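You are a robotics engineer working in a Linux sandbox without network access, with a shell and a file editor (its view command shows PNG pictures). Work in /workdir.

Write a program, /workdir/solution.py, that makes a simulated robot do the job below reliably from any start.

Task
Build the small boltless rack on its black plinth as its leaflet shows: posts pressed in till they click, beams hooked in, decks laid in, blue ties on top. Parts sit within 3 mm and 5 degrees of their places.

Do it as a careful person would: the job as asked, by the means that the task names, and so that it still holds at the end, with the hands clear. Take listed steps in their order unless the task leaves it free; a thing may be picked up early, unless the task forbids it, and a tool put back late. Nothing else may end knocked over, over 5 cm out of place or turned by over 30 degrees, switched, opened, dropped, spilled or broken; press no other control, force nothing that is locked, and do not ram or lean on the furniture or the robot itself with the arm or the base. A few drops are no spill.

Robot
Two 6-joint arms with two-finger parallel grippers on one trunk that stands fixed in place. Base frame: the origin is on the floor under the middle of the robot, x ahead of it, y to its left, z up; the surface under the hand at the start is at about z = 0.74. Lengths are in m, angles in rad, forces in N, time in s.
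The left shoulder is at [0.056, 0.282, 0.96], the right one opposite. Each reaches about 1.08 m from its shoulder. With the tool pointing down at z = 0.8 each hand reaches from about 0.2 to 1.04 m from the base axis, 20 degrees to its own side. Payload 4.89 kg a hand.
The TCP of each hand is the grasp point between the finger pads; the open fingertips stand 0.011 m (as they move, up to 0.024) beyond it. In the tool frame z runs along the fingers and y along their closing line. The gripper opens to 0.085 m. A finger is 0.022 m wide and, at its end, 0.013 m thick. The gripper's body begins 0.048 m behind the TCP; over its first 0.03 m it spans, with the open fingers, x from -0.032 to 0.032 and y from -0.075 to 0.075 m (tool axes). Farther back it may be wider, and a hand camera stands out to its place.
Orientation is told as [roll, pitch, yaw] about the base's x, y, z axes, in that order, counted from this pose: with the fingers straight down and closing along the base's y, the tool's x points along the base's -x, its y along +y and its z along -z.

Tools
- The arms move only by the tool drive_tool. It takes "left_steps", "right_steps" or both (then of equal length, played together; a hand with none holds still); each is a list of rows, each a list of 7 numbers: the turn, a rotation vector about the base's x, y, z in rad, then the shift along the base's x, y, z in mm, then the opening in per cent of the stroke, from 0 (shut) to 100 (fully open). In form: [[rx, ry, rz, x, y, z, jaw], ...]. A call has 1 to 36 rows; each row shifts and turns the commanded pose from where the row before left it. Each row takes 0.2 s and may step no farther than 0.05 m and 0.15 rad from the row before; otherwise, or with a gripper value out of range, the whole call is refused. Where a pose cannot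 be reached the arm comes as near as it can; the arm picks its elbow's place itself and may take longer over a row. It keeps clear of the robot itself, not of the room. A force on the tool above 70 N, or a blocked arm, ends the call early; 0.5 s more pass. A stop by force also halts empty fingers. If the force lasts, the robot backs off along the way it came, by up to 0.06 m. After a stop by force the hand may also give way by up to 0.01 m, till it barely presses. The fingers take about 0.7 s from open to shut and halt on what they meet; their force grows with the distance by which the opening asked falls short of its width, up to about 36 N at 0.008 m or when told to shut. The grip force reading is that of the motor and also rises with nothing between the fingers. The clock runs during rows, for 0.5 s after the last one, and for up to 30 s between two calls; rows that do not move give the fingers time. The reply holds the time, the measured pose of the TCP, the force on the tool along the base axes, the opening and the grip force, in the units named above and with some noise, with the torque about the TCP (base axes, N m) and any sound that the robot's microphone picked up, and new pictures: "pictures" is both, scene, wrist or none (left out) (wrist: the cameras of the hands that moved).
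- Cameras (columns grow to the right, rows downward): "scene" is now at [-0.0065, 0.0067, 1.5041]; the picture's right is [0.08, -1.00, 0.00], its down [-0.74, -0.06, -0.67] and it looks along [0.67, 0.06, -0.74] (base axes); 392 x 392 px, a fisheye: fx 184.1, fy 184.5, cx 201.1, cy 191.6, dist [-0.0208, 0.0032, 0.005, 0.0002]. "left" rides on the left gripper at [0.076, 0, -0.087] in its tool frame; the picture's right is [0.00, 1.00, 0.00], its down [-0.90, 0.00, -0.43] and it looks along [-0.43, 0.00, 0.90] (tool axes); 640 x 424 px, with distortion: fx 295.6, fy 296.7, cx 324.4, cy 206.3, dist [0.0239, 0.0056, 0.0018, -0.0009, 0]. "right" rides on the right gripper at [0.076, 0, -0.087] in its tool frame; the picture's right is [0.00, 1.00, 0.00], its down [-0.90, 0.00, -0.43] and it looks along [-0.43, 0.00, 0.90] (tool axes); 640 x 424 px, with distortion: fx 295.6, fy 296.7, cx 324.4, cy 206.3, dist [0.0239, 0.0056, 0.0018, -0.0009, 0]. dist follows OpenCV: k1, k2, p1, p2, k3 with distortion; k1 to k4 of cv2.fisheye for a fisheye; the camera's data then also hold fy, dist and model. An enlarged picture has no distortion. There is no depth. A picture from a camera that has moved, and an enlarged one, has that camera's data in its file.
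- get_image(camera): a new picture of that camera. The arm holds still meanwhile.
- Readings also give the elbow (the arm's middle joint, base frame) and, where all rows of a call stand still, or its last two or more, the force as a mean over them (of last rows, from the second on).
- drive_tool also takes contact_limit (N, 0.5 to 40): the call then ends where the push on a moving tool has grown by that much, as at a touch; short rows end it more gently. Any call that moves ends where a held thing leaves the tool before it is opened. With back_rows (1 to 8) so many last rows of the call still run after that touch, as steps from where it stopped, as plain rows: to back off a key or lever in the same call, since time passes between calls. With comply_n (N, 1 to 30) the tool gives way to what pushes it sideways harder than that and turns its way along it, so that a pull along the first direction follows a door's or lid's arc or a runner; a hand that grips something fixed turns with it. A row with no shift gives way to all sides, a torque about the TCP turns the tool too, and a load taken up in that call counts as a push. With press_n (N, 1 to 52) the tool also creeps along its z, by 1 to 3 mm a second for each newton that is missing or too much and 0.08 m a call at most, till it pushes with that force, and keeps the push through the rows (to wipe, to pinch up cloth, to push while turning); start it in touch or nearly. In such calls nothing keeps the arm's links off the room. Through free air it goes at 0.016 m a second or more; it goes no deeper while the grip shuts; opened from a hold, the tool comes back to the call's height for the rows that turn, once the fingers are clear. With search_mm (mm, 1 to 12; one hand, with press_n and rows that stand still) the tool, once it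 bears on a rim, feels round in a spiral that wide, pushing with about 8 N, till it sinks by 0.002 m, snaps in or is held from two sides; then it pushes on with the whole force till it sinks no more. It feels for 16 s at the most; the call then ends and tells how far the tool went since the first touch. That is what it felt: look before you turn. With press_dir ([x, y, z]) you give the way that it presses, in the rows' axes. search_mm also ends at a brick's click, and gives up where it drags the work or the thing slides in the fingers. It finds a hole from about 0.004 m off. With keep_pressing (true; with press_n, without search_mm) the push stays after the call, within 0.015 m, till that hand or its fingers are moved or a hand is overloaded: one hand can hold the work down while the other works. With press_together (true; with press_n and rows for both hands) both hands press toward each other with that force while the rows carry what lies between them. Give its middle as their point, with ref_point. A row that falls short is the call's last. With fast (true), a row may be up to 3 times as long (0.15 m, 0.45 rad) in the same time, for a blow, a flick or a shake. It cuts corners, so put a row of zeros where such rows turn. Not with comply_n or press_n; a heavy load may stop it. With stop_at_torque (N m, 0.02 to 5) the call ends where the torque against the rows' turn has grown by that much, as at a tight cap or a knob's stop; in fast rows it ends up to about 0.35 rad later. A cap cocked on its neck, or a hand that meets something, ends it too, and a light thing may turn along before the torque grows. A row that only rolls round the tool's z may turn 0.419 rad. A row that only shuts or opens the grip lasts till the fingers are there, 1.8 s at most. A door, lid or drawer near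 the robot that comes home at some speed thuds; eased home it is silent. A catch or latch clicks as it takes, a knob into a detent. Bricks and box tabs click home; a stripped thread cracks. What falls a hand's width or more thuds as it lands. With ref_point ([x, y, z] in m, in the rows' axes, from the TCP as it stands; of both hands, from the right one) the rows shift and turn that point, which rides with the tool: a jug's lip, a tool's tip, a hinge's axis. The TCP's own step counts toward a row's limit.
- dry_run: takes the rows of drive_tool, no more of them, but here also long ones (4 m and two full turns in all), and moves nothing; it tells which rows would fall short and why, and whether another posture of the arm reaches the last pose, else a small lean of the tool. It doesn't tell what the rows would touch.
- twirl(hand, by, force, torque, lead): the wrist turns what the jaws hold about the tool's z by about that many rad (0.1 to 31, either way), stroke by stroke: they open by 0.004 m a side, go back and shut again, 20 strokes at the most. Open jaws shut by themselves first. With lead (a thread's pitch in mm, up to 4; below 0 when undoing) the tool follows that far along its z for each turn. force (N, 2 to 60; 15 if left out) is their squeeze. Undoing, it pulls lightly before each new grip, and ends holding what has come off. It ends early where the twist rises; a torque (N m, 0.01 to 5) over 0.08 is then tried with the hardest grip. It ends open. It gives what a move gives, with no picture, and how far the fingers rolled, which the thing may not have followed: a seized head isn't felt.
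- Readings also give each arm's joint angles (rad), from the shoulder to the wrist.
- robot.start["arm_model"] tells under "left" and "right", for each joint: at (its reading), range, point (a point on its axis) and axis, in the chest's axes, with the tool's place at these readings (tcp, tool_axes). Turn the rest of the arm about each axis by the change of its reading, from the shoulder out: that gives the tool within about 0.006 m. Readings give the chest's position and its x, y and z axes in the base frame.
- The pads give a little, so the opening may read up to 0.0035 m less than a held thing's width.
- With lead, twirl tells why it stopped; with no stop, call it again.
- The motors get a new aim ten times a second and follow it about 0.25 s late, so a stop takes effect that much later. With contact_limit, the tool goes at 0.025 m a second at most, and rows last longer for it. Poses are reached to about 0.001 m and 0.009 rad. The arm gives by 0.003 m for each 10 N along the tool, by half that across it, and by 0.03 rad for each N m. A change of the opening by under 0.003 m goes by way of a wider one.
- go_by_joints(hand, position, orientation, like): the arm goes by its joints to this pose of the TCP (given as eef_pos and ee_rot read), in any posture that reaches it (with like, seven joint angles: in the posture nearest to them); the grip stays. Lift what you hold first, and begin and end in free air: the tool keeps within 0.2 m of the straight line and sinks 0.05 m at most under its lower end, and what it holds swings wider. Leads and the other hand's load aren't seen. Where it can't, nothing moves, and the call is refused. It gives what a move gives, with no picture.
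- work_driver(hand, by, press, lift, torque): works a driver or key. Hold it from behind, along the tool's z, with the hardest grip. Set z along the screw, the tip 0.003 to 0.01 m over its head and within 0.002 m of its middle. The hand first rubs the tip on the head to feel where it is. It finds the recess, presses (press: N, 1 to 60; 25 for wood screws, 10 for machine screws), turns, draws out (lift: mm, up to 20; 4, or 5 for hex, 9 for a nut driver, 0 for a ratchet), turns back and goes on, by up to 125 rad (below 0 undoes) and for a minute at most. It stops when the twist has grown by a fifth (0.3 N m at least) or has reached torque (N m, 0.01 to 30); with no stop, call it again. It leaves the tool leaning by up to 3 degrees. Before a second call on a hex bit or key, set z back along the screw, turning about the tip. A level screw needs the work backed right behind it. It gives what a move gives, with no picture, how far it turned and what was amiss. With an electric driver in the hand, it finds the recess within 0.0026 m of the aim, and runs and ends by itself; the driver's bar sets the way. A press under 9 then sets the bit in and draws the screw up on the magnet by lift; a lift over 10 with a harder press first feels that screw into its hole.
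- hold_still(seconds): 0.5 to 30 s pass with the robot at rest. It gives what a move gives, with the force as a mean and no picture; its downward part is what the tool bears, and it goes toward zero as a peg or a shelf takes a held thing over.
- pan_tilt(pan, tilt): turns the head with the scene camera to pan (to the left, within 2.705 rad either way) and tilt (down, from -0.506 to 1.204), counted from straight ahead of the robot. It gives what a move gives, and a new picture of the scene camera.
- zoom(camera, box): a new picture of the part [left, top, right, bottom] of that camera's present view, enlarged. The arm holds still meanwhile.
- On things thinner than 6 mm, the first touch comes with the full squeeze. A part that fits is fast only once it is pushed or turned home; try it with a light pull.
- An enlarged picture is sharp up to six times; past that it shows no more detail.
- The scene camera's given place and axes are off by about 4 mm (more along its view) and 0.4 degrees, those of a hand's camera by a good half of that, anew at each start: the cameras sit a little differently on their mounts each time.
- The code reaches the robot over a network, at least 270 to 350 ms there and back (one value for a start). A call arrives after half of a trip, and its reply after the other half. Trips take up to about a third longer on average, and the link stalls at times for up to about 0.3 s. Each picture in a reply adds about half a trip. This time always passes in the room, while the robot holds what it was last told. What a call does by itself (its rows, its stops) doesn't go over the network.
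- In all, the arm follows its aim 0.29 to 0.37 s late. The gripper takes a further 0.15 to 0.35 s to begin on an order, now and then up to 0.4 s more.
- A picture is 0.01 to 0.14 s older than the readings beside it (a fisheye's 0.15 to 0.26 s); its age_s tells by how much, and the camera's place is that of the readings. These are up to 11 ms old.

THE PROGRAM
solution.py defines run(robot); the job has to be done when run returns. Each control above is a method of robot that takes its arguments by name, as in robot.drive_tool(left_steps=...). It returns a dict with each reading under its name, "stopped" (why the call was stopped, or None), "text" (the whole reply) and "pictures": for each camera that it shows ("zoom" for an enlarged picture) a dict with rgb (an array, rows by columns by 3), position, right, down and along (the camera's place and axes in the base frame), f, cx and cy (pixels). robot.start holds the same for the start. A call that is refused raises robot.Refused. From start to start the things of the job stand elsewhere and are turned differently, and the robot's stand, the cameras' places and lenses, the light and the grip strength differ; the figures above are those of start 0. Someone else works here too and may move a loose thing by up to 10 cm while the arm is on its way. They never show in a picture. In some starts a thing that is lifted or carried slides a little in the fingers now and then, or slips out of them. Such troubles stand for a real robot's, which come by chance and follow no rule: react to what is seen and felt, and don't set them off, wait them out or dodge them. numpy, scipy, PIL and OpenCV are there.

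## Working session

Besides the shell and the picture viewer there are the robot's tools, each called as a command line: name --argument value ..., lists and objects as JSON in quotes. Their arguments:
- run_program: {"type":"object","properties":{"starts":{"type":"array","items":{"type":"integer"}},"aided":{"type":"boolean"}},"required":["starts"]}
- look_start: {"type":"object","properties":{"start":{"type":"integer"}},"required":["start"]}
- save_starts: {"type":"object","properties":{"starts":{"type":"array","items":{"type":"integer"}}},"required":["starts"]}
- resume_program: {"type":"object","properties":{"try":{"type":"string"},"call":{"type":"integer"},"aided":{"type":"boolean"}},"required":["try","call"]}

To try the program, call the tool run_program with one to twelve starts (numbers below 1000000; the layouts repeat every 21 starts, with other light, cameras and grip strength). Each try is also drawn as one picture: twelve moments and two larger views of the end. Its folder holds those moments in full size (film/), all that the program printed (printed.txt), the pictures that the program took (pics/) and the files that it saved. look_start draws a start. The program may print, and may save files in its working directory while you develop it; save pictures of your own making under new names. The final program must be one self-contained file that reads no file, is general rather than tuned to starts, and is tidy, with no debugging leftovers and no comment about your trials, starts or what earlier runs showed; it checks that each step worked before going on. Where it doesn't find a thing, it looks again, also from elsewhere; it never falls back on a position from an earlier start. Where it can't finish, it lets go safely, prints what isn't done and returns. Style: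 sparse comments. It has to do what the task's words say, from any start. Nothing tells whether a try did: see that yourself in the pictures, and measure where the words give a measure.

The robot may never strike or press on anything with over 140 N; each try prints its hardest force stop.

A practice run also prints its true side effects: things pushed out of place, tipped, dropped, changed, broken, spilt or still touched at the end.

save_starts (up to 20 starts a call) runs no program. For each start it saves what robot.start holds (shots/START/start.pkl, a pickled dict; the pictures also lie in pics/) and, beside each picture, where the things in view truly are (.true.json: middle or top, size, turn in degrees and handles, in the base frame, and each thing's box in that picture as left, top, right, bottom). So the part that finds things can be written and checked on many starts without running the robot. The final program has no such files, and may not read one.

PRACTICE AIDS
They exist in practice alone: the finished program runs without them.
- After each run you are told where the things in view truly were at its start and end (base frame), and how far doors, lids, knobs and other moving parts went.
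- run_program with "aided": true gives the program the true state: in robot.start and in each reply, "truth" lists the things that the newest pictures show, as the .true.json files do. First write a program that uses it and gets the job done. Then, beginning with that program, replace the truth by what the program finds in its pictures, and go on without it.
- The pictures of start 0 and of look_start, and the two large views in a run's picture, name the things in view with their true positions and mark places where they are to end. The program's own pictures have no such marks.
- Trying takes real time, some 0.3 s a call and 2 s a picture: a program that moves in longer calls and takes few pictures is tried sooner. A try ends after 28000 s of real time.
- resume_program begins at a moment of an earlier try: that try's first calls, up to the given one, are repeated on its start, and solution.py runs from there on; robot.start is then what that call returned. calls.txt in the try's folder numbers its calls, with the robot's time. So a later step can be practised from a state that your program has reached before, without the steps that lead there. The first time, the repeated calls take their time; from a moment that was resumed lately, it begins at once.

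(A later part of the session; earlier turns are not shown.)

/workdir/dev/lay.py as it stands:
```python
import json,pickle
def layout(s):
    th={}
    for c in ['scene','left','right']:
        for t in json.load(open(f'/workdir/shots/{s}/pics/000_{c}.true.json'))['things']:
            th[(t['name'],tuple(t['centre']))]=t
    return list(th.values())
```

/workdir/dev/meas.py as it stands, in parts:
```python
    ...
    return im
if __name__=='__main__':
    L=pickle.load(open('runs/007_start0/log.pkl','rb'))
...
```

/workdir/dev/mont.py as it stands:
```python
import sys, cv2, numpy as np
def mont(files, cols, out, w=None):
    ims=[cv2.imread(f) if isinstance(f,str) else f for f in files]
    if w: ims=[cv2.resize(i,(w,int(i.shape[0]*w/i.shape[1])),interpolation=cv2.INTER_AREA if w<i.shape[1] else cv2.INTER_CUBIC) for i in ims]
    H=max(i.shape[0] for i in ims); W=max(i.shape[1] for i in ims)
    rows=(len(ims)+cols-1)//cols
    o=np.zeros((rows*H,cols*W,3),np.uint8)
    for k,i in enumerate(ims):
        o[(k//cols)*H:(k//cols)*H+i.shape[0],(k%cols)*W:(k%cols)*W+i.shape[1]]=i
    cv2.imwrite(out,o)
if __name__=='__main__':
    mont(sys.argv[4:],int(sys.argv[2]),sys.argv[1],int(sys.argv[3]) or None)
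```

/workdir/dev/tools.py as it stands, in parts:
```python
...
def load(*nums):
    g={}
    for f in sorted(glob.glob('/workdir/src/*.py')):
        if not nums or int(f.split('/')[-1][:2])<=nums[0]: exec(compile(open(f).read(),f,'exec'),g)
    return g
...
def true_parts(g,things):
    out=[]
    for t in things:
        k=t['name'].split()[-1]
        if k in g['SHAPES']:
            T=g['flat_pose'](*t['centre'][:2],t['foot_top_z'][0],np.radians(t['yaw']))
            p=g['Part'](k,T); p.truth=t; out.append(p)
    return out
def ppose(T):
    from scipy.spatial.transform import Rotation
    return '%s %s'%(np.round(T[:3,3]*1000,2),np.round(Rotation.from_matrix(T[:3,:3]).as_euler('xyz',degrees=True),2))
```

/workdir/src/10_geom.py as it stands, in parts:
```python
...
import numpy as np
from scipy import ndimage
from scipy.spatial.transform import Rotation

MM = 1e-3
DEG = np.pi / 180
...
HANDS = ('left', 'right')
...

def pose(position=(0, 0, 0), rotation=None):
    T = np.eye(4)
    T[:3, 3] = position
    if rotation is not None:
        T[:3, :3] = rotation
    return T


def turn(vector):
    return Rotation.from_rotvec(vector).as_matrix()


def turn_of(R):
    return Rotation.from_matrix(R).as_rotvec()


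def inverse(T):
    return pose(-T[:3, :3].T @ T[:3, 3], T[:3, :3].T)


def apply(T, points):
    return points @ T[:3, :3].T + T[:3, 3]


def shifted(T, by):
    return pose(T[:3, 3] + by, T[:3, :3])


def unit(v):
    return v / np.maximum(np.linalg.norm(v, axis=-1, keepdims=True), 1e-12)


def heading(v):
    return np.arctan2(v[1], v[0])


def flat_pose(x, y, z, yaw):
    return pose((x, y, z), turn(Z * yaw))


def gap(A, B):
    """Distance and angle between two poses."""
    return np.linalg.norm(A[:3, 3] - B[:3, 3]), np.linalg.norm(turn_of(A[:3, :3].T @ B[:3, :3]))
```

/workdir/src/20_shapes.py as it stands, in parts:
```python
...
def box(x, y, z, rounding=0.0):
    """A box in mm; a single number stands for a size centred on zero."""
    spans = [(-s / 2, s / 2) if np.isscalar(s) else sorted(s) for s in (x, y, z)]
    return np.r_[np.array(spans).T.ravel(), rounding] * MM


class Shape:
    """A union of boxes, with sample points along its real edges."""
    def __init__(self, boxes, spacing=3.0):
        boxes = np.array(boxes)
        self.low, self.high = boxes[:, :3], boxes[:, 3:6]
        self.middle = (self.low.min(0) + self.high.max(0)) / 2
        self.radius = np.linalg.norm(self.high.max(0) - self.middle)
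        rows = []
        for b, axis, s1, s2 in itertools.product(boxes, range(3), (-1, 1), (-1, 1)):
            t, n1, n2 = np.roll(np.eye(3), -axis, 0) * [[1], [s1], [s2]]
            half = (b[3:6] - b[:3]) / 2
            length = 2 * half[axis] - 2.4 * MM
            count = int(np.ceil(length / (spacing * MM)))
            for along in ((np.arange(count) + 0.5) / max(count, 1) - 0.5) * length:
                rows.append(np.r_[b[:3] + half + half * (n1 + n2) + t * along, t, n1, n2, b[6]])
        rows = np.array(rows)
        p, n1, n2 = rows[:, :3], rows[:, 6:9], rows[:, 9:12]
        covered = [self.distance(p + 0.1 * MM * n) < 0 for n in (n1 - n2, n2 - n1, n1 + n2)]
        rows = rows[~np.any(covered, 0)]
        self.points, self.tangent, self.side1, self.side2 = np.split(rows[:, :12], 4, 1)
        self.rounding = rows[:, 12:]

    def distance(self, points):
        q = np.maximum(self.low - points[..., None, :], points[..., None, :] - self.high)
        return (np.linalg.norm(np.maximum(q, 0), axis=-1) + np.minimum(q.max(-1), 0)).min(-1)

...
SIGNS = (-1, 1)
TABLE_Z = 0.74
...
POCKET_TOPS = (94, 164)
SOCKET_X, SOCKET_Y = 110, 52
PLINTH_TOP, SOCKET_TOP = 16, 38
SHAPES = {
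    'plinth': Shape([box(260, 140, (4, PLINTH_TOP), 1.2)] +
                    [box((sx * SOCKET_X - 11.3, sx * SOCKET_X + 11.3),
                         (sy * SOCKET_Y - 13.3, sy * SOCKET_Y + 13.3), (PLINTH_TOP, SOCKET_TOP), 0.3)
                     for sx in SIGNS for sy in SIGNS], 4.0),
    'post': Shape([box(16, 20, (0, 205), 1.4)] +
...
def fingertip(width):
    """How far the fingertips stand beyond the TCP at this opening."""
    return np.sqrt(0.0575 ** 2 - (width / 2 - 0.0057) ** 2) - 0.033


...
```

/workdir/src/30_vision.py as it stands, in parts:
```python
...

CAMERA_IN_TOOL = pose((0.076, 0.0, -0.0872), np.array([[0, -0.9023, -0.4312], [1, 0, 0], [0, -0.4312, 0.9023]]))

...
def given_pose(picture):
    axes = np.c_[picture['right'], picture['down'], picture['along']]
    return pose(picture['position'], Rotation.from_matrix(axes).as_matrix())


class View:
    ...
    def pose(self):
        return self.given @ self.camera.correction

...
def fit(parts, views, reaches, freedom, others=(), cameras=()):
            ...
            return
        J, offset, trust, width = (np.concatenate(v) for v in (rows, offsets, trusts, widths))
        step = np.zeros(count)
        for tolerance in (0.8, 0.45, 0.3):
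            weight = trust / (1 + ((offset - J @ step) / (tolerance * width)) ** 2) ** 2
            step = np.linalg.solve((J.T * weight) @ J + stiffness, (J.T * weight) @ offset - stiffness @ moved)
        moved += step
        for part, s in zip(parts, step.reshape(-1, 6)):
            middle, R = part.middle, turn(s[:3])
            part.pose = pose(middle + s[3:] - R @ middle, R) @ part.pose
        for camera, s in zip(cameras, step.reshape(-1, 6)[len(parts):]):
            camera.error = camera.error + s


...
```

```bash
cd /workdir && cat > dev/t2.py <<'E'
from tools import *
g=load(30); globals().update(g)
from scipy.optimize import least_squares
TD=np.diag([-1.,1,-1]); D=[]
for k,run in enumerate(('010_start3','010_start8')):
    L=pickle.load(open(f'/workdir/runs/{run}/log.pkl','rb'))
    for j,h in enumerate(HANDS):
        for r in L[:5]:
            D.append((2*k+j,pose(r[h+'_eef_pos'],Rotation.from_euler('xyz',r[h+'_ee_rot']).as_matrix()@TD),given_pose(r['pictures'][h])))
def res(x):
    C=pose(x[:3],turn(Y*x[3])@turn(Z*np.pi/2)); o=[]
    for i,T,P in D:
        b=x[4+6*i:10+6*i]; T2=pose(T[:3,3]+b[:3],turn(b[3:])@T[:3,:3])@C
        o+=[*(T2[:3,3]-P[:3,3]),*(0.1*turn_of(T2[:3,:3].T@P[:3,:3]))]
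    return np.r_[o,0.1*x[4:]*np.tile([1,1,1,.1,.1,.1],4)]*1000
s=least_squares(res,np.r_[0.076,0,-0.087,-0.445,np.zeros(24)])
print(s.x[:4]*1000,np.degrees(s.x[3]),s.x[4:].reshape(4,6)*1000,np.std(s.fun[:120].reshape(-1,6),0),sep='\n')
print(pose(s.x[:3],turn(Y*s.x[3])@turn(Z*np.pi/2)),CAMERA_IN_TOOL)
E
cd dev && python3 t2.py; cat ../start0/pics/000_left.json; python3 mont.py m.png 3 640 ../runs/010_start3/pics/010_scene.png ../runs/010_start3/pics/01[12]_zoom.png  ../runs/010_start3/pics/00[247]_right.png
```

```text
[  75.699   -0.042  -86.769 -444.805]
-25.48547202337513
[[-0.64  -1.033  0.037  0.264  1.087 -0.533]
 [-0.841  1.037  0.908  0.272  1.019 -0.813]
 [-1.02   0.03  -0.027  1.303  0.838  0.412]
 [ 0.242  1.152  0.854  1.435  0.644  0.7  ]]
[0.118 0.127 0.151 0.056 0.078 0.048]
[[ 0.    -0.903 -0.43   0.076]
 [ 1.     0.     0.    -0.   ]
 [ 0.    -0.43   0.903 -0.087]
 [ 0.     0.     0.     1.   ]] [[ 0.    -0.902 -0.431  0.076]
 [ 1.     0.     0.     0.   ]
 [ 0.    -0.431  0.902 -0.087]
 [ 0.     0.     0.     1.   ]]
{"position": [0.5608, 0.2701, 1.113], "right": [0.0005, 1.0, -0.0018], "down": [0.9023, 0.0004, 0.4312], "along": [0.4312, -0.0019, -0.9023], "f": 295.6, "cx": 324.4, "cy": 206.3, "fy": 296.7, "dist": [0.0239, 0.0056, 0.0018, -0.0009, 0], "model": "radial", "age_s": 0.021}
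```

View /workdir/dev/m.png

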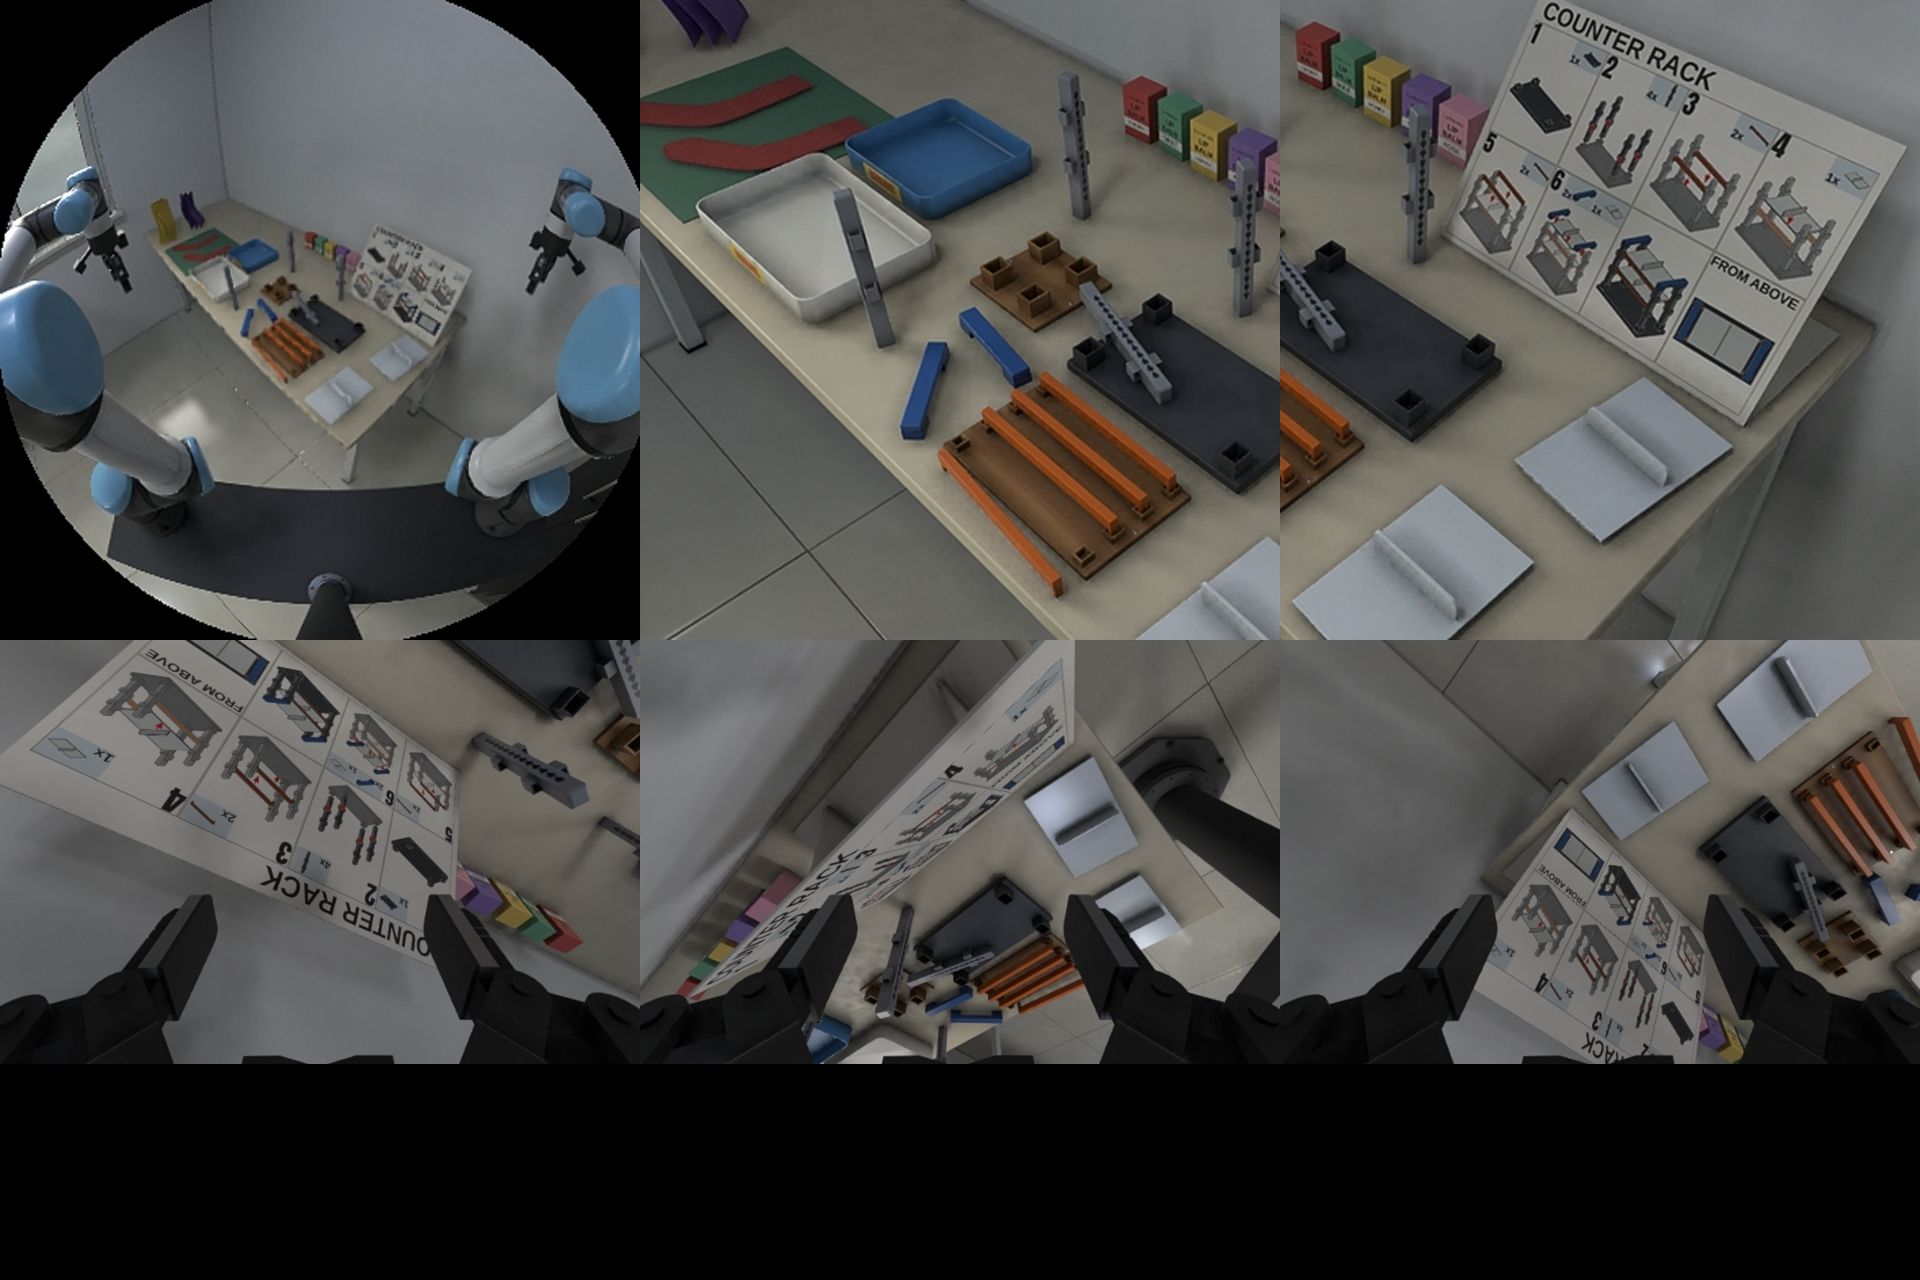

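```bash
cd /workdir && python3 - <<'E'
import re
p='src/10_geom.py'; s=open(p).read()
s=s.replace("from scipy import ndimage\n","from scipy import ndimage\nfrom scipy.sparse.csgraph import dijkstra\n")
s=s.replace('''def pose(position=(0, 0, 0), rotation=None):
    T = np.eye(4)
    T[:3, 3] = position
    if rotation is not None:
        T[:3, :3] = rotation
    return T
''','''def pose(position=(0, 0, 0), rotation=np.eye(3)):
    T = np.zeros(np.broadcast_shapes(np.shape(position)[:-1], np.shape(rotation)[:-2]) + (4, 4))
    T[..., :3, :3], T[..., :3, 3], T[..., 3, 3] = rotation, position, 1
    return T
''')
s=s.replace('''def inverse(T):
    return pose(-T[:3, :3].T @ T[:3, 3], T[:3, :3].T)


def apply(T, points):
    return points @ T[:3, :3].T + T[:3, 3]


def shifted(T, by):
    return pose(T[:3, 3] + by, T[:3, :3])
''','''def inverse(T):
    back = np.swapaxes(T[..., :3, :3], -1, -2)
    return pose(-(back @ T[..., :3, 3:])[..., 0], back)


def apply(T, points):
    return points @ np.swapaxes(T[..., :3, :3], -1, -2) + (T[:3, 3] if T.ndim == 2 else T[..., None, :3, 3])


def shifted(T, by):
    return pose(T[..., :3, 3] + by, T[..., :3, :3])


def turned(T, vector, about):
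    R = turn(vector)
    return pose(about - R @ about, R) @ T
''')
s=s.replace('''def flat_pose(''','''def dot(a, b):
    return np.sum(a * b, -1)


def flat_pose(''')
s+='''

def between(A, B, step=4 * MM):
    """Poses on the straight way from A to B, without A."""
    shift, spin = B[:3, 3] - A[:3, 3], turn_of(B[:3, :3] @ A[:3, :3].T)
    count = max(1, int(np.ceil(max(np.linalg.norm(shift), 0.2 * np.linalg.norm(spin)) / step)))
    shares = np.arange(1, count + 1)[:, None] / count
    return pose(A[:3, 3] + shares * shift, turn(shares * spin) @ A[:3, :3])
'''
open(p,'w').write(s)
p='src/30_vision.py'; s=open(p).read()
s=s.replace("CAMERA_IN_TOOL = pose((0.076, 0.0, -0.0872), np.array([[0, -0.9023, -0.4312], [1, 0, 0], [0, -0.4312, 0.9023]]))","CAMERA_IN_TOOL = pose((0.0757, 0.0, -0.087), turn(-0.4452 * Y) @ turn(90 * DEG * Z))")
s=s.replace('''            middle, R = part.middle, turn(s[:3])
            part.pose = pose(middle + s[3:] - R @ middle, R) @ part.pose
''','''            part.pose = shifted(turned(part.pose, s[:3], part.middle), s[3:])
''')
open(p,'w').write(s)
E
cat > src/40_body.py <<'E'


# ---------------------------------------------------------------- reach, clearance and paths

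TOOL_DOWN = np.diag([-1.0, 1.0, -1.0])
UPPER_ARM, FOREARM, WRIST_ASIDE, WRIST_LINK, TOOL_LENGTH = 0.425, 0.392, 0.134, 0.1, 0.242
LINK_RADII = np.array([0.06] * 4 + [0.065] + [0.047] * 6 + [0.056] * 2 + [0.05] * 5)
CLUTTER_Z = TABLE_Z + 0.045
FAR = 0.06


def linkage(side, T):
    """For tool poses: the reach to spare (below zero: not reached), the last joint's heading, the links' balls."""
    base = np.array([0.06, 0.42 * side, 0.96])
    x, z = T[:, :3, 0], T[:, :3, 2]
    wrist = T[:, :3, 3] - TOOL_LENGTH * z
    out = np.hypot(*(wrist - base).T[:2])
    swing = heading((wrist - base).T) + side * np.arcsin(np.minimum(WRIST_ASIDE / out, 1))
    ahead = np.stack([np.cos(swing), np.sin(swing), 0 * swing], 1)
    inward = -side * np.cross(Z, ahead)
    link = unit(np.cross(z, -side * inward))
    knee = wrist - WRIST_LINK * link
    joint = knee - WRIST_ASIDE * inward
    span = np.linalg.norm(joint - base, axis=1)
    rise = np.arcsin((joint - base)[:, 2] / span) + np.arccos(
        np.clip((UPPER_ARM ** 2 + span ** 2 - FOREARM ** 2) / (2 * UPPER_ARM * span), -1, 1))
    elbow = base + UPPER_ARM * (np.cos(rise)[:, None] * ahead + np.sin(rise)[:, None] * Z)
    roll = np.arctan2(dot(np.cross(link, x), z), -dot(link, x))
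    spare = np.min([UPPER_ARM + FOREARM - span, 0.3 * (2.98 - np.abs(roll)), out - 0.24, dot(joint - base, ahead) - 0.15,
                    0.3 * (0.92 - np.abs(dot(z, inward))), 0.3 * (0.75 + dot(z, ahead)), 0.3 * (0.4 - z[:, 2])], 0)
    balls = [base + t * (elbow - base) + 0.138 * inward for t in (0.4, 0.6, 0.8, 1)] + [elbow]
    balls += [elbow + t * (joint - elbow) for t in np.arange(1, 7) / 7] + [joint, joint + 0.06 * inward]
    balls += [knee, knee + 0.05 * link, wrist - 0.015 * z, wrist + 0.03 * z, wrist + 0.07 * z]
    return spare, swing + roll, np.stack(balls, 1)


def hand_balls(width):
    """Balls (x, y, z, radius) in the tool frame that fill the hand."""
    w, tip = width / MM / 2, fingertip(width) / MM
    knuckle = np.array([w + 25.5, tip - 51])
    crank = np.array([55.2, -63.5]) + np.array([6.9, -23.8]) * width / 0.085
    balls = [(0, 0, -80, 32), (0, 0, -92, 40), (0, 0, -120, 41), (0, 0, -145, 41),
             (84, 0, -96, 25), (55, 0, -122, 20), (-40, 0, -98, 25)]
    for sx, sy in itertools.product(SIGNS, SIGNS):
        balls += [(4.5 * sx, sy * (w + 6.5), tip - back, 6.5) for back in (6.5, 16, 26, 36)]
        balls += [(8 * sx, sy * (w + out), tip - 3, 3) for out in (3, 8)]
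        balls += [(4 * sx, sy * y, z, 11) for y, z in ((w + 15, tip - 40), knuckle, (knuckle + crank) / 2, crank)]
        balls += [(9 * sx, sy * (w / 2 + 10), tip / 2 - 61, 12)]
    return np.array(balls) * MM


def distance_to(things, points, radii):
    """The least gap between each row of balls and the things, given as (shape, pose) or as balls."""
    least = np.full(points.shape[:-1], FAR)
    radii = np.broadcast_to(radii, least.shape)
    for thing in things:
        if isinstance(thing, tuple):
            shape, T = thing
            local = apply(inverse(T), points.reshape(-1, 3)).reshape(points.shape)
            near = (np.abs(local - shape.middle) - shape.half).max(-1) < radii + FAR
            gaps = shape.distance(local[near])
        else:
            low, high = (thing[:, :3] - thing[:, 3:]).min(0), (thing[:, :3] + thing[:, 3:]).max(0)
            near = np.maximum(low - points, points - high).max(-1) < radii + FAR
            gaps = (cdist(points[near], thing[:, :3]) - thing[:, 3]).min(1)
        least[near] = np.minimum(least[near], gaps - radii[near])
    return least.min(-1)


class Body:
    """An arm with its fingers at some opening, perhaps with a load given as (shape, pose in the tool)."""

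    def __init__(self, side, width, load=None):
        self.side, self.hand = side, hand_balls(width)
        if load:
            points = apply(load[1], load[0].points[::3])
            self.hand = np.r_[self.hand, np.c_[points, 0 * points[:, 0]]]
        self.radii = np.r_[self.hand[:, 3], LINK_RADII]

    def balls(self, T):
        return np.c_[np.r_[apply(T, self.hand[:, :3]), linkage(self.side, T[None])[2][0]], self.radii]

    def room(self, T, solids, zones=()):
        """For each tool pose: the gap to the solids and table, the gap to the zones of clutter, the spare reach."""
        spare, _, links = linkage(self.side, T)
        hand = apply(T, self.hand[:, :3])
        points = np.concatenate([hand, links], 1)
        lowest = (points[..., 2] - self.radii).min(1)
        own = np.linalg.norm(hand[:, 4:5] - links[:, 7:13], axis=2).min(1) - 0.085
        return np.c_[np.min([distance_to(solids, points, self.radii), lowest - TABLE_Z, own], 0),
                     np.minimum(distance_to(zones, points, self.radii), lowest - CLUTTER_Z), spare]


def coordinates(side, T):
    """Place, tilt and unwound spin of a tool pose; straight lines in these suit the wrist."""
    axis = np.cross(-Z, T[:3, 2])
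    tilt = unit(axis) * np.arctan2(np.linalg.norm(axis), -T[2, 2])
    spin = heading((turn(-tilt) @ T[:3, :3] @ TOOL_DOWN)[:, 0])
    spin += 2 * np.pi * np.round((linkage(side, T[None])[1][0] - spin) / (2 * np.pi))
    return np.r_[T[:3, 3], tilt[:2], spin]


def poses_at(c):
    return pose(c[:, :3], turn(c[:, 3:] * [1, 1, 0]) @ turn(c[:, 3:] * Z) @ TOOL_DOWN)


def find_path(body, start, goal, solids, zones, rng):
    """Tool poses from start to goal, spaced closer where there is less room; None if there is no way."""
    scale = np.array([1, 1, 1, 0.2, 0.2, 0.12])
    ends = np.array([coordinates(body.side, T) for T in (start, goal)])
    end_room = body.room(poses_at(ends), solids, zones)

    def margin(c, wanted):
        room = body.room(poses_at(c), solids, zones)
        away = cdist(c * scale, ends * scale)[..., None]
        need = np.minimum((end_room - 1.5 * MM + away * [4 * wanted, 0.2, 0.05]).min(1), [wanted, 0.015, 0.008])
        return (room - need).min(1), room[:, 0]

    def line(a, b):
        return np.linspace(a, b, 2 + int(np.linalg.norm((b - a) * scale) / 0.007))

    for wanted, count in ((0.03, 120), (0.016, 250), (0.008, 500)):
        shares = rng.choice([0, 1, *rng.random(4)], count)[:, None] if count > 120 else rng.random((count, 1))
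        spread = rng.uniform(0.2, 1.5, (count, 1)) * [0.07, 0.07, 0.07, 0.2, 0.2, 0.25]
        vias = ends[0] + shares * (ends[1] - ends[0]) + spread * (rng.normal(size=(count, 6)) + [-0.5, 0, 1, 0, 0, 0])
        steps = [np.r_[h * Z - b * T[:3, 2], 0, 0, 0] for T in (start, goal)
                 for h, b in ((0.05, 0), (0.12, 0), (0, 0.06), (0.05, 0.08), (0.22, 0.03))]
        vias = np.r_[np.repeat(ends, 5, 0) + steps, vias]
        nodes = np.r_[ends, vias[margin(vias, wanted)[0] > 0][:110]]
        cost, checked = cdist(nodes * scale, nodes * scale) + 0.03, {}
        while len(checked) < 160:
            length, previous = dijkstra(cost, indices=1, return_predecessors=True)
            if length[0] > 50:
                break
            route = [0]
            while route[-1] != 1:
                route.append(previous[route[-1]])
            legs = list(zip(route, route[1:]))
            for a, b in legs:
                if (a, b) not in checked:
                    c = line(nodes[a], nodes[b])
                    checked[a, b] = margin(c[::5], wanted)
                    if checked[a, b][0].min() > 0:
                        checked[a, b] = margin(c, wanted)
                    if checked[a, b][0].min() <= 0:
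                        cost[a, b] = cost[b, a] = 99
                        break
            else:
                rows = []
                for a, b in legs:
                    c = line(nodes[a], nodes[b])
                    pace = np.clip(0.7 * ndimage.minimum_filter1d(checked[a, b][1], 5), 0.006, 0.03)
                    time = np.r_[0, np.cumsum(np.linalg.norm((c[1] - c[0]) * scale * [1, 1, 1, 1.3, 1.3, 2]) / pace[1:])]
                    ticks = np.linspace(0, time[-1], 2 + int(time[-1]))[1:]
                    shares = np.interp(np.r_[ticks, time[-1]], time, np.linspace(0, 1, len(c)))
                    rows.append(c[0] + shares[:, None] * (c[-1] - c[0]))
                return poses_at(np.concatenate(rows))
    return None
E
python3 - <<'E'
p='/workdir/src/10_geom.py'; s=open(p).read()
s=s.replace("from scipy.spatial.transform","from scipy.spatial.distance import cdist\nfrom scipy.spatial.transform")
open(p,'w').write(s)
p='/workdir/src/20_shapes.py'; s=open(p).read()
s=s.replace("        self.radius = np.linalg.norm(self.high.max(0) - self.middle)\n","        self.half = self.high.max(0) - self.middle\n        self.radius = np.linalg.norm(self.half)\n")
open(p,'w').write(s)
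E
cat > dev/t2.py <<'E'
from tools import *
g=load(40); globals().update(g)
L=pickle.load(open(f'/workdir/runs/010_start3/log.pkl','rb'))
for h,side in zip(HANDS,(1,-1)):
    for r in L[:5]:
        T=pose(r[h+'_eef_pos'],Rotation.from_euler('xyz',r[h+'_ee_rot']).as_matrix()@TOOL_DOWN)
        sp,roll,b=linkage(side,T[None]); j=r[h+'_joint angles']
        print(h,sp,roll,side*(j[6]-j[0]),b[0,4],r[h+'_elbow'],coordinates(side,T),gap(poses_at(coordinates(side,T)[None])[0],T))
parts=true_parts(g,layout(0))
solids=[(p.shape,p.pose) for p in parts]
rng=np.random.default_rng(0)
def rpy(r,p,y): return Rotation.from_euler('xyz',[r,p,y],degrees=True).as_matrix()@TOOL_DOWN
A=pose((0.66,0.3,0.82),rpy(0,0,0)); B=pose((0.9,-0.05,0.85),rpy(0,-30,-20))
b=Body(1,0.03); print(b.room(np.array([A,B]),solids))
t=time.time(); P=find_path(b,A,B,solids,[],rng); print(time.time()-t,len(P)); print(P[:,:3,3].T, b.room(P,solids).T)
E
cd dev; python3 t2.py
```

```text
left [0.225] [0.] 0.0 [0.064 0.42  1.385] [0.0638, 0.4123, 1.3872] [ 0.56   0.302  1.147  0.    -0.     0.   ] (np.float64(0.0), np.float64(0.0))
left [0.073] [0.255] 0.255 [0.306 0.408 1.307] [0.305, 0.4004, 1.307] [ 0.821  0.26   1.12   0.038 -0.136  0.258] (np.float64(0.0), np.float64(6.192387858000813e-18))
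left [0.083] [-1.566] -1.565 [0.294 0.451 1.314] [0.2952, 0.4413, 1.3099] [ 0.798  0.361  1.1   -0.087 -0.    -1.566] (np.float64(0.0), np.float64(1.30922378543067e-16))
left [0.128] [-0.862] -0.864 [0.247 0.375 1.339] [0.2453, 0.367, 1.3402] [ 0.719  0.098  1.101 -0.134 -0.109 -0.869] (np.float64(0.0), np.float64(1.2053830002837151e-17))
left [0.182] [-0.618] -0.6179999999999999 [0.008 0.389 1.381] [0.0116, 0.3826, 1.3792] [ 0.5    0.523  1.153 -0.003 -0.    -0.618] (np.float64(0.0), np.float64(4.084272349580601e-17))
right [0.073] [-0.259] -0.26 [ 0.305 -0.408  1.307] [0.3075, -0.4034, 1.3067] [ 0.82  -0.26   1.12  -0.034 -0.136 -0.262] (np.float64(0.0), np.float64(7.22067300917457e-17))
right [0.084] [1.572] 1.572 [ 0.294 -0.451  1.314] [0.2936, -0.4452, 1.3114] [ 0.799 -0.361  1.099  0.091 -0.005  1.572] (np.float64(0.0), np.float64(2.500539313904439e-17))
right [0.129] [0.868] 0.867 [ 0.247 -0.376  1.339] [0.247, -0.3724, 1.3397] [ 0.72  -0.1    1.1    0.134 -0.109  0.875] (np.float64(0.0), np.float64(5.032702943208028e-17))
right [0.224] [-0.003] -0.0029999999999999957 [ 0.065 -0.42   1.385] [0.0636, -0.41, 1.3854] [ 0.561 -0.304  1.152  0.004  0.002 -0.003] (np.float64(0.0), np.float64(6.572694979090098e-19))
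right [0.178] [0.613] 0.613 [ 0.004 -0.388  1.38 ] [0.0101, -0.382, 1.3794] [ 0.498 -0.516  1.147  0.002 -0.003  0.613] (np.float64(0.0), np.float64(3.193715363657782e-17))
[[0.046 0.011 0.225]
 [0.054 0.04  0.069]]
0.026998281478881836 19
[[ 0.67   0.68   0.689  0.689  0.705  0.721  0.737  0.753  0.77   0.785  0.799  0.811  0.823  0.836  0.852  0.868  0.884  0.9    0.9  ]
 [ 0.278  0.255  0.232  0.232  0.211  0.189  0.168  0.146  0.125  0.103  0.085  0.069  0.053  0.035  0.014 -0.007 -0.029 -0.05  -0.05 ]
 [ 0.826  0.832  0.838  0.838  0.839  0.84   0.841  0.842  0.843  0.843  0.844  0.845  0.846  0.846  0.847  0.848  0.849  0.85   0.85 ]] [[0.042 0.047 0.053 0.053 0.054 0.056 0.055 0.049 0.045 0.048 0.038 0.033 0.034 0.043 0.044 0.048 0.06  0.054 0.054]
 [0.017 0.023 0.029 0.029 0.03  0.03  0.031 0.031 0.032 0.033 0.033 0.034 0.035 0.036 0.037 0.038 0.039 0.04  0.04 ]
 [0.23  0.234 0.239 0.239 0.249 0.247 0.233 0.219 0.205 0.19  0.177 0.165 0.153 0.14  0.123 0.106 0.088 0.069 0.069]]
```

```bash
cd /workdir && cat > src/50_grasps.py <<'E'


# ---------------------------------------------------------------- grasps and places

JAW_ROOM = 13 * MM
BACK_OFF = 40 * MM
LIFT = 28 * MM
HALF_TURN = pose(rotation=turn(np.pi * Z))


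class Grasps:
    """All the ways to hold one kind of part: tool poses in its frame, widths, costs."""

    def __init__(self, kind, families):
        found = []
        for closing, width, straight, points, angles, family_cost in families:
            shut = hand_balls((width + 1) * MM)
            for (point, point_cost), angle, spin in itertools.product(points, angles, SIGNS):
                z = turn(closing * angle * DEG) @ straight
                R = np.c_[np.cross(spin * closing, z), spin * closing, z]
                for depth, depth_cost in ((11, 0), (7, 0.25), (3.5, 0.7)):
                    G = pose(np.array(point) * MM + z * (depth * MM - fingertip(width * MM)), R)
                    shaken = shifted(G, 2.5 * MM * np.array([0 * z, z, R[:, 0], -R[:, 0]]))
                    if distance_to([(SHAPES[kind], np.eye(4))], apply(shaken, shut[:, :3]), shut[:, 3]).min() > 0:
                        found.append((G, width * MM, family_cost + point_cost + depth_cost))
        self.poses, self.widths, self.costs = (np.array(v) for v in zip(*found))


def spots(axis, base, offsets, scale):
    return [(np.array(base) + axis * s, (s / scale) ** 2) for s in offsets]


AROUND = range(-180, 180, 15)
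UPRIGHT = (-55, -45, -36, -28, -20, -10, 0, 10, 20, 28, 36, 45, 55)
POST_SPOTS = [((0, 0, 188), 0), ((0, 0, 120), 0.3), ((0, 0, 50), 1.0), ((0, 0, 17), 1.2)]
GRASPS = {
    'post': Grasps('post', [(X, 16, -Z, POST_SPOTS, AROUND, 0), (Y, 20, -Z, POST_SPOTS, AROUND, 0.1)]),
    'beam': Grasps('beam', [(Y, 10, -Z, spots(X, (0, 0, 20), range(-66, 67, 22), 50), UPRIGHT, 0),
                            (Y, 10, Z, spots(X, (0, 0, 20), (-45, 0, 45), 90), (-30, 0, 30), 1),
                            *[(Z, 14, s * Y, spots(X, (0, 0, 20), (-50, -25, 0, 25, 50), 90), (-40, -20, 0, 20, 40), 1)
                              for s in SIGNS]]),
    'deck': Grasps('deck', [(X, 4, -Z, spots(Y, (0, 0, 26), (-32, -16, 0, 16, 32), 30), UPRIGHT, 0)]),
    'tie': Grasps('tie', [(X, 22, -Z, spots(Y, (0, 0, 16), (-44, -22, 0, 22, 44), 35), UPRIGHT, 0),
                          (X, 22, Z, spots(Y, (0, 0, 14), (-25, 0, 25), 60), (-30, 0, 30), 1),
                          *[(Z, 9, s * X, spots(Y, (0, 0, 16.5), (-20, 0, 20), 60), (-30, 0, 30), 1) for s in SIGNS]]),
}


class Slot:
    """A part's place in the plinth's frame (y away from the robot) and its way in, as offsets in mm."""

    def __init__(self, name, kind, place, way):
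        self.name, self.kind = name, kind
        self.pose, self.way = pose(np.array(place) * MM), np.array(way) * MM
        self.part = None


def rack_steps():
    """The leaflet's steps in order; within a step the far side comes first."""
    ends, rows = (('left', -1), ('right', 1)), (('far', 1), ('near', -1))
    steps = [[Slot(f'{row} {end} post', 'post', (sx * SOCKET_X, sy * SOCKET_Y, PLINTH_TOP), [(0, 0, 32)])
              for end, sx in ends] for row, sy in rows]
    for tier, top, drop in zip(('lower', 'upper'), POCKET_TOPS, (66, 20)):
        steps += [[Slot(f'{tier} {row} beam', 'beam', (0, sy * SOCKET_Y, PLINTH_TOP + top - 13), [(0, -23, 22), (0, 0, 22)])]
                  for row, sy in rows]
        steps.append([Slot(f'{tier} deck', 'deck', (0, 0, PLINTH_TOP + top + 6), [(0, 0, drop)])])
    return steps + [[Slot(f'{end} tie', 'tie', (sx * SOCKET_X, 0, PLINTH_TOP + 193), [(0, 0, 21)]) for end, sx in ends]]


def rate(side, grasps, way, solids, zones):
    """The cost of each grasp for letting go or taking hold at way[0] and carrying along the rest of the way."""
    at = way[0] @ grasps.poses
    poses = np.array([at, shifted(at, -BACK_OFF / 2 * at[:, :3, 2]), shifted(at, -BACK_OFF * at[:, :3, 2])] +
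                     [T @ grasps.poses for T in way[1:]])
    spare = linkage(side, poses.reshape(-1, 4, 4))[0].reshape(len(poses), -1).min(0)
    bulk = hand_balls(0)[:7]
    above = (apply(at, bulk[:, :3])[..., 2] - bulk[:, 3]).min(1) - CLUTTER_Z
    gaps = np.where((spare > 3 * MM) & (above > -0.02), FAR, -1)
    for width, (i, T) in itertools.product(np.unique(grasps.widths), enumerate(poses)):
        left = np.flatnonzero((gaps > MM) & (grasps.widths == width))
        if len(left):
            body = Body(side, width + JAW_ROOM * (i < 3))
            gaps[left] = np.minimum(gaps[left], body.room(T[left], solids)[:, 0])
            above[left] = np.minimum(above[left], distance_to(zones, apply(T[left], bulk[:, :3]), bulk[:, 3]))
    cost = (2 * np.clip(1 - spare / 0.025, 0, 1) ** 2 + 3 * np.clip(1 - gaps / 0.011, 0, 1) ** 2 +
            np.clip(1 - above / 0.01, 0, 6) + 1 + at[:, 2, 2] + 0.15 * (1 + at[:, 0, 0]))
    return np.where(gaps > MM, cost, np.inf)


def best_rates(side, grasps, choices, solids, zones):
    """For each grasp the least cost over the choices (way, extra cost), and the way that has it."""
    costs = np.full((len(choices), len(grasps.costs)), np.inf)
    for i, (way, extra) in enumerate(choices):
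        if np.min(costs + grasps.costs) + 2.5 > extra:
            costs[i] = rate(side, grasps, way, solids, zones) + extra
    return costs.min(0), [choices[i][0] for i in costs.argmin(0)]


def ways_out(part):
    """Ways to lift a part; a slim one may also turn a little about its length as the fingers shut."""
    twists = [0]
    if part.kind in ('post', 'beam') and part.pose[2, 2] > 0.99:
        twists += [s * a for a in (8, 16, 26) for s in SIGNS]
    axis, about = (Z, part.middle) if part.kind == 'post' else (part.pose[:3, 0], apply(part.pose, 20 * MM * Z))
    poses = [turned(part.pose, axis * a * DEG, about) for a in twists]
    return [([T, shifted(T, LIFT * Z)], abs(a) * 0.35) for T, a in zip(poses, twists)]


def ways_in(slot, plinth):
    """Ways into a slot, from the seat backwards; a beam at the end of the reach may go in leaning."""
    ways = []
    for lean, flip in itertools.product((0, 4, 8, 12) if slot.kind == 'beam' else (0,), (np.eye(4), HALF_TURN)):
        seat = slot.pose @ turned(np.eye(4), X * lean * DEG, 8 * MM * Z) @ flip
        ways.append(([plinth @ shifted(seat, by) for by in (0 * Z, *slot.way[::-1])], lean * 0.3))
    return ways


def zones_around(plinth):
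    """Where the leaflet and the wall stand behind the plinth."""
    return [(BACKDROP, plinth)]


BACKDROP = Shape([box((-110, 380), (150, 400), (0, 110)), box((-110, 380), (185, 400), (0, 280)),
                  box(2400, (340, 500), (0, 1200))], 1e3)
E
cat > dev/t3.py <<'E'
from tools import *
t=time.time(); g=load(50); globals().update(g); print('load',time.time()-t,{k:len(v.costs) for k,v in GRASPS.items()})
def desc(k,i):
    G=GRASPS[k].poses[i]; w=GRASPS[k].widths[i]; p=G[:3,3]+G[:3,2]*(fingertip(w)-0.009)
    return 'w%d p%s a%d'%(w*1000,np.round(p*1000).astype(int),np.degrees(np.arccos(-G[2,2])))
def lay_parts(s):
    parts=true_parts(g,layout(s))
    for p in parts:
        t=p.truth
        if t['tilt']>20:
            R=turn(Z*t['yaw']*DEG)@turn(X*t['tilt']*DEG); p.pose=pose(np.array(t['centre'])-R@p.shape.middle,R)
        if p.kind=='plinth' and p.pose[0,1]<0: p.pose=p.pose@HALF_TURN
    return parts
if __name__=='__main__':
  for s in map(int,sys.argv[1:]):
    t=time.time(); parts=lay_parts(s); pl=[p for p in parts if p.kind=='plinth'][0]; zones=zones_around(pl.pose); out=[]
    for step in rack_steps():
        for _ in step:
            k=step[0].kind; gs=GRASPS[k]; best=(np.inf,); P={};Q={}
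            loose=[p for p in parts if p.kind==k and not p.built]; slots=[q for q in step if q.part is None]
            if not loose: out.append('no '+k); continue
            for side in SIGNS:
                for p in loose: P[side,p]=best_rates(side,gs,ways_out(p),[(q.shape,q.pose) for q in parts if q is not p],zones)
                for q in slots: Q[side,q]=best_rates(side,gs,ways_in(q,pl.pose),[(r.shape,r.pose) for r in parts],zones)
                for p,q in itertools.product(loose,slots):
                    c=P[side,p][0]+Q[side,q][0]+gs.costs; i=c.argmin()
                    if c[i]<best[0]: best=(c[i],side,p,q,i)
            if best[0]<np.inf:
                c,side,p,q,i=best; w=Q[side,q][1][i][0]
                out.append('%s %s %.1f(%.1f,%.1f) %s lean%d tw%d'%(q.name,'RxL'[side+1],c,P[side,p][0][i],Q[side,q][0][i],desc(k,i),np.degrees(np.arccos(w[2,2]))+.5,np.degrees(gap(P[side,p][1][i][0],p.pose)[1])+.5))
            else:
                q=slots[0]; p=min(loose,key=lambda p:min(P[sd,p][0].min() for sd in SIGNS))
                out.append('%s NONE pick %s place %s'%(q.name,[[round(P[sd,pp][0].min(),1) for sd in (1,-1)] for pp in loose],[round(Q[sd,q][0].min(),1) for sd in (1,-1)]))
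            p.pose=pl.pose@q.pose; p.built=True; q.part=p
    print('==',s,'%.1fs'%(time.time()-t)); print('\n'.join('   '+o.replace('np.float64','') for o in out if len(sys.argv)<4 or 'NONE' in o or 'no' in o[:2] or float(o.split('(')[0].split()[-1])>3.5))
E
cd dev; python3 t3.py 0; (python3 t3.py 1 2 3 4 5 6 7 8 9 10 > /tmp/a.txt & python3 t3.py 11 12 13 14 15 16 17 18 19 20 > /tmp/b.txt; wait; cat /tmp/a.txt /tmp/b.txt)
```

```text
load 1.2980279922485352 {'post': 798, 'beam': 844, 'deck': 290, 'tie': 526}
== 0 16.6s
   far left post L 0.3(0.2,0.2) w16 p[  0   1 186] a29 lean0 tw0
   far right post R 1.1(0.5,0.3) w16 p[  0   1 119] a45 lean0 tw0
   near left post L 4.0(2.8,0.4) w20 p[  4   0 192] a45 lean0 tw0
   near right post L 9.8(8.5,0.5) w16 p[  0  -4 192] a45 lean0 tw16
   lower far beam R 3.6(0.5,2.9) w10 p[-23   0  18] a20 lean8 tw0
   lower near beam R 0.3(0.2,0.2) w10 p[ 0  0 18] a9 lean0 tw0
   lower deck R 0.0(0.0,0.0) w4 p[ 0  0 24] a9 lean0 tw0
   upper far beam R 2.5(0.7,1.4) w10 p[-23   0  22] a36 lean0 tw0
   upper near beam R 0.3(0.1,0.2) w10 p[ 0  0 18] a0 lean0 tw0
   upper deck R 0.3(0.2,0.1) w4 p[ 0  0 24] a9 lean0 tw0
   right tie R 0.6(0.3,0.0) w22 p[ 0  0 18] a9 lean0 tw0
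   left tie L 0.8(0.5,0.1) w22 p[ 0  1 18] a20 lean0 tw0
load 1.134596347808838 {'post': 798, 'beam': 844, 'deck': 290, 'tie': 526}
== 1 11.2s
   near right post R 5.6(4.5,0.3) w16 p[  0  -4 192] a45 lean0 tw8
   upper far beam R 4.3(0.7,3.6) w10 p[ 1  0 18] a27 lean8 tw0
== 2 13.1s
   near right post NONE pick [[(0.2), (inf)]] place [(inf), (0.0)]
   upper far beam R 3.7(0.5,3.2) w10 p[ 0  0 18] a9 lean8 tw0
== 3 17.7s
   upper near beam L 5.5(5.2,0.1) w10 p[ 0  0 22] a9 lean0 tw8
== 4 10.9s
   upper far beam NONE pick [[(2.1), (2.1)], [(inf), (inf)]] place [(inf), (0.8)]
   upper near beam NONE pick [[(inf), (inf)]] place [(0.3), (0.1)]
== 5 17.7s

== 6 19.7s
   near right post L 10.5(9.7,0.7) w20 p[  2   0 187] a59 lean0 tw26
== 7 13.8s
   upper near beam L 3.8(1.2,0.6) w10 p[-67   0  22] a27 lean0 tw0
== 8 16.8s
   near right post NONE pick [[(0.9), (inf)]] place [(0.2), (0.0)]
   upper near beam R 7.5(6.6,0.1) w10 p[ 0  0 26] a0 lean0 tw16
== 9 18.1s
   lower far beam R 3.6(0.5,2.8) w10 p[-23   0  18] a20 lean8 tw0
== 10 19.4s
   lower far beam L 3.9(0.5,3.2) w10 p[-23   0  18] a20 lean8 tw0
load 1.1988844871520996 {'post': 798, 'beam': 844, 'deck': 290, 'tie': 526}
== 11 19.1s
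   lower far beam R 4.3(0.3,3.9) w10 p[-23   0  18] a20 lean12 tw0
   upper far beam R 4.3(0.7,3.2) w10 p[-23   0  22] a36 lean8 tw0
== 12 14.4s

== 13 18.4s
   upper near beam R 6.5(6.3,0.1) w10 p[ 0  0 18] a0 lean0 tw16
== 14 12.6s
   left tie NONE pick [[(inf), (inf)]] place [(0.1), (0.1)]
== 15 17.2s
   lower far beam L 3.7(0.2,3.1) w10 p[-21   0  22] a20 lean8 tw0
   upper near beam L 6.3(6.1,0.2) w10 p[ 0  0 18] a9 lean0 tw16
   left tie NONE pick [[(inf), (inf)]] place [(0.0), (0.2)]
== 16 17.5s

== 17 14.5s
   lower far beam R 4.3(0.5,3.6) w10 p[-23   0  18] a20 lean8 tw0
== 18 17.3s

== 19 13.4s
   lower far beam L 4.4(0.2,4.0) w10 p[-23   0  18] a20 lean12 tw0
== 20 15.8s
   upper near beam L 3.9(3.4,0.3) w10 p[-21   0  18] a27 lean0 tw8
```

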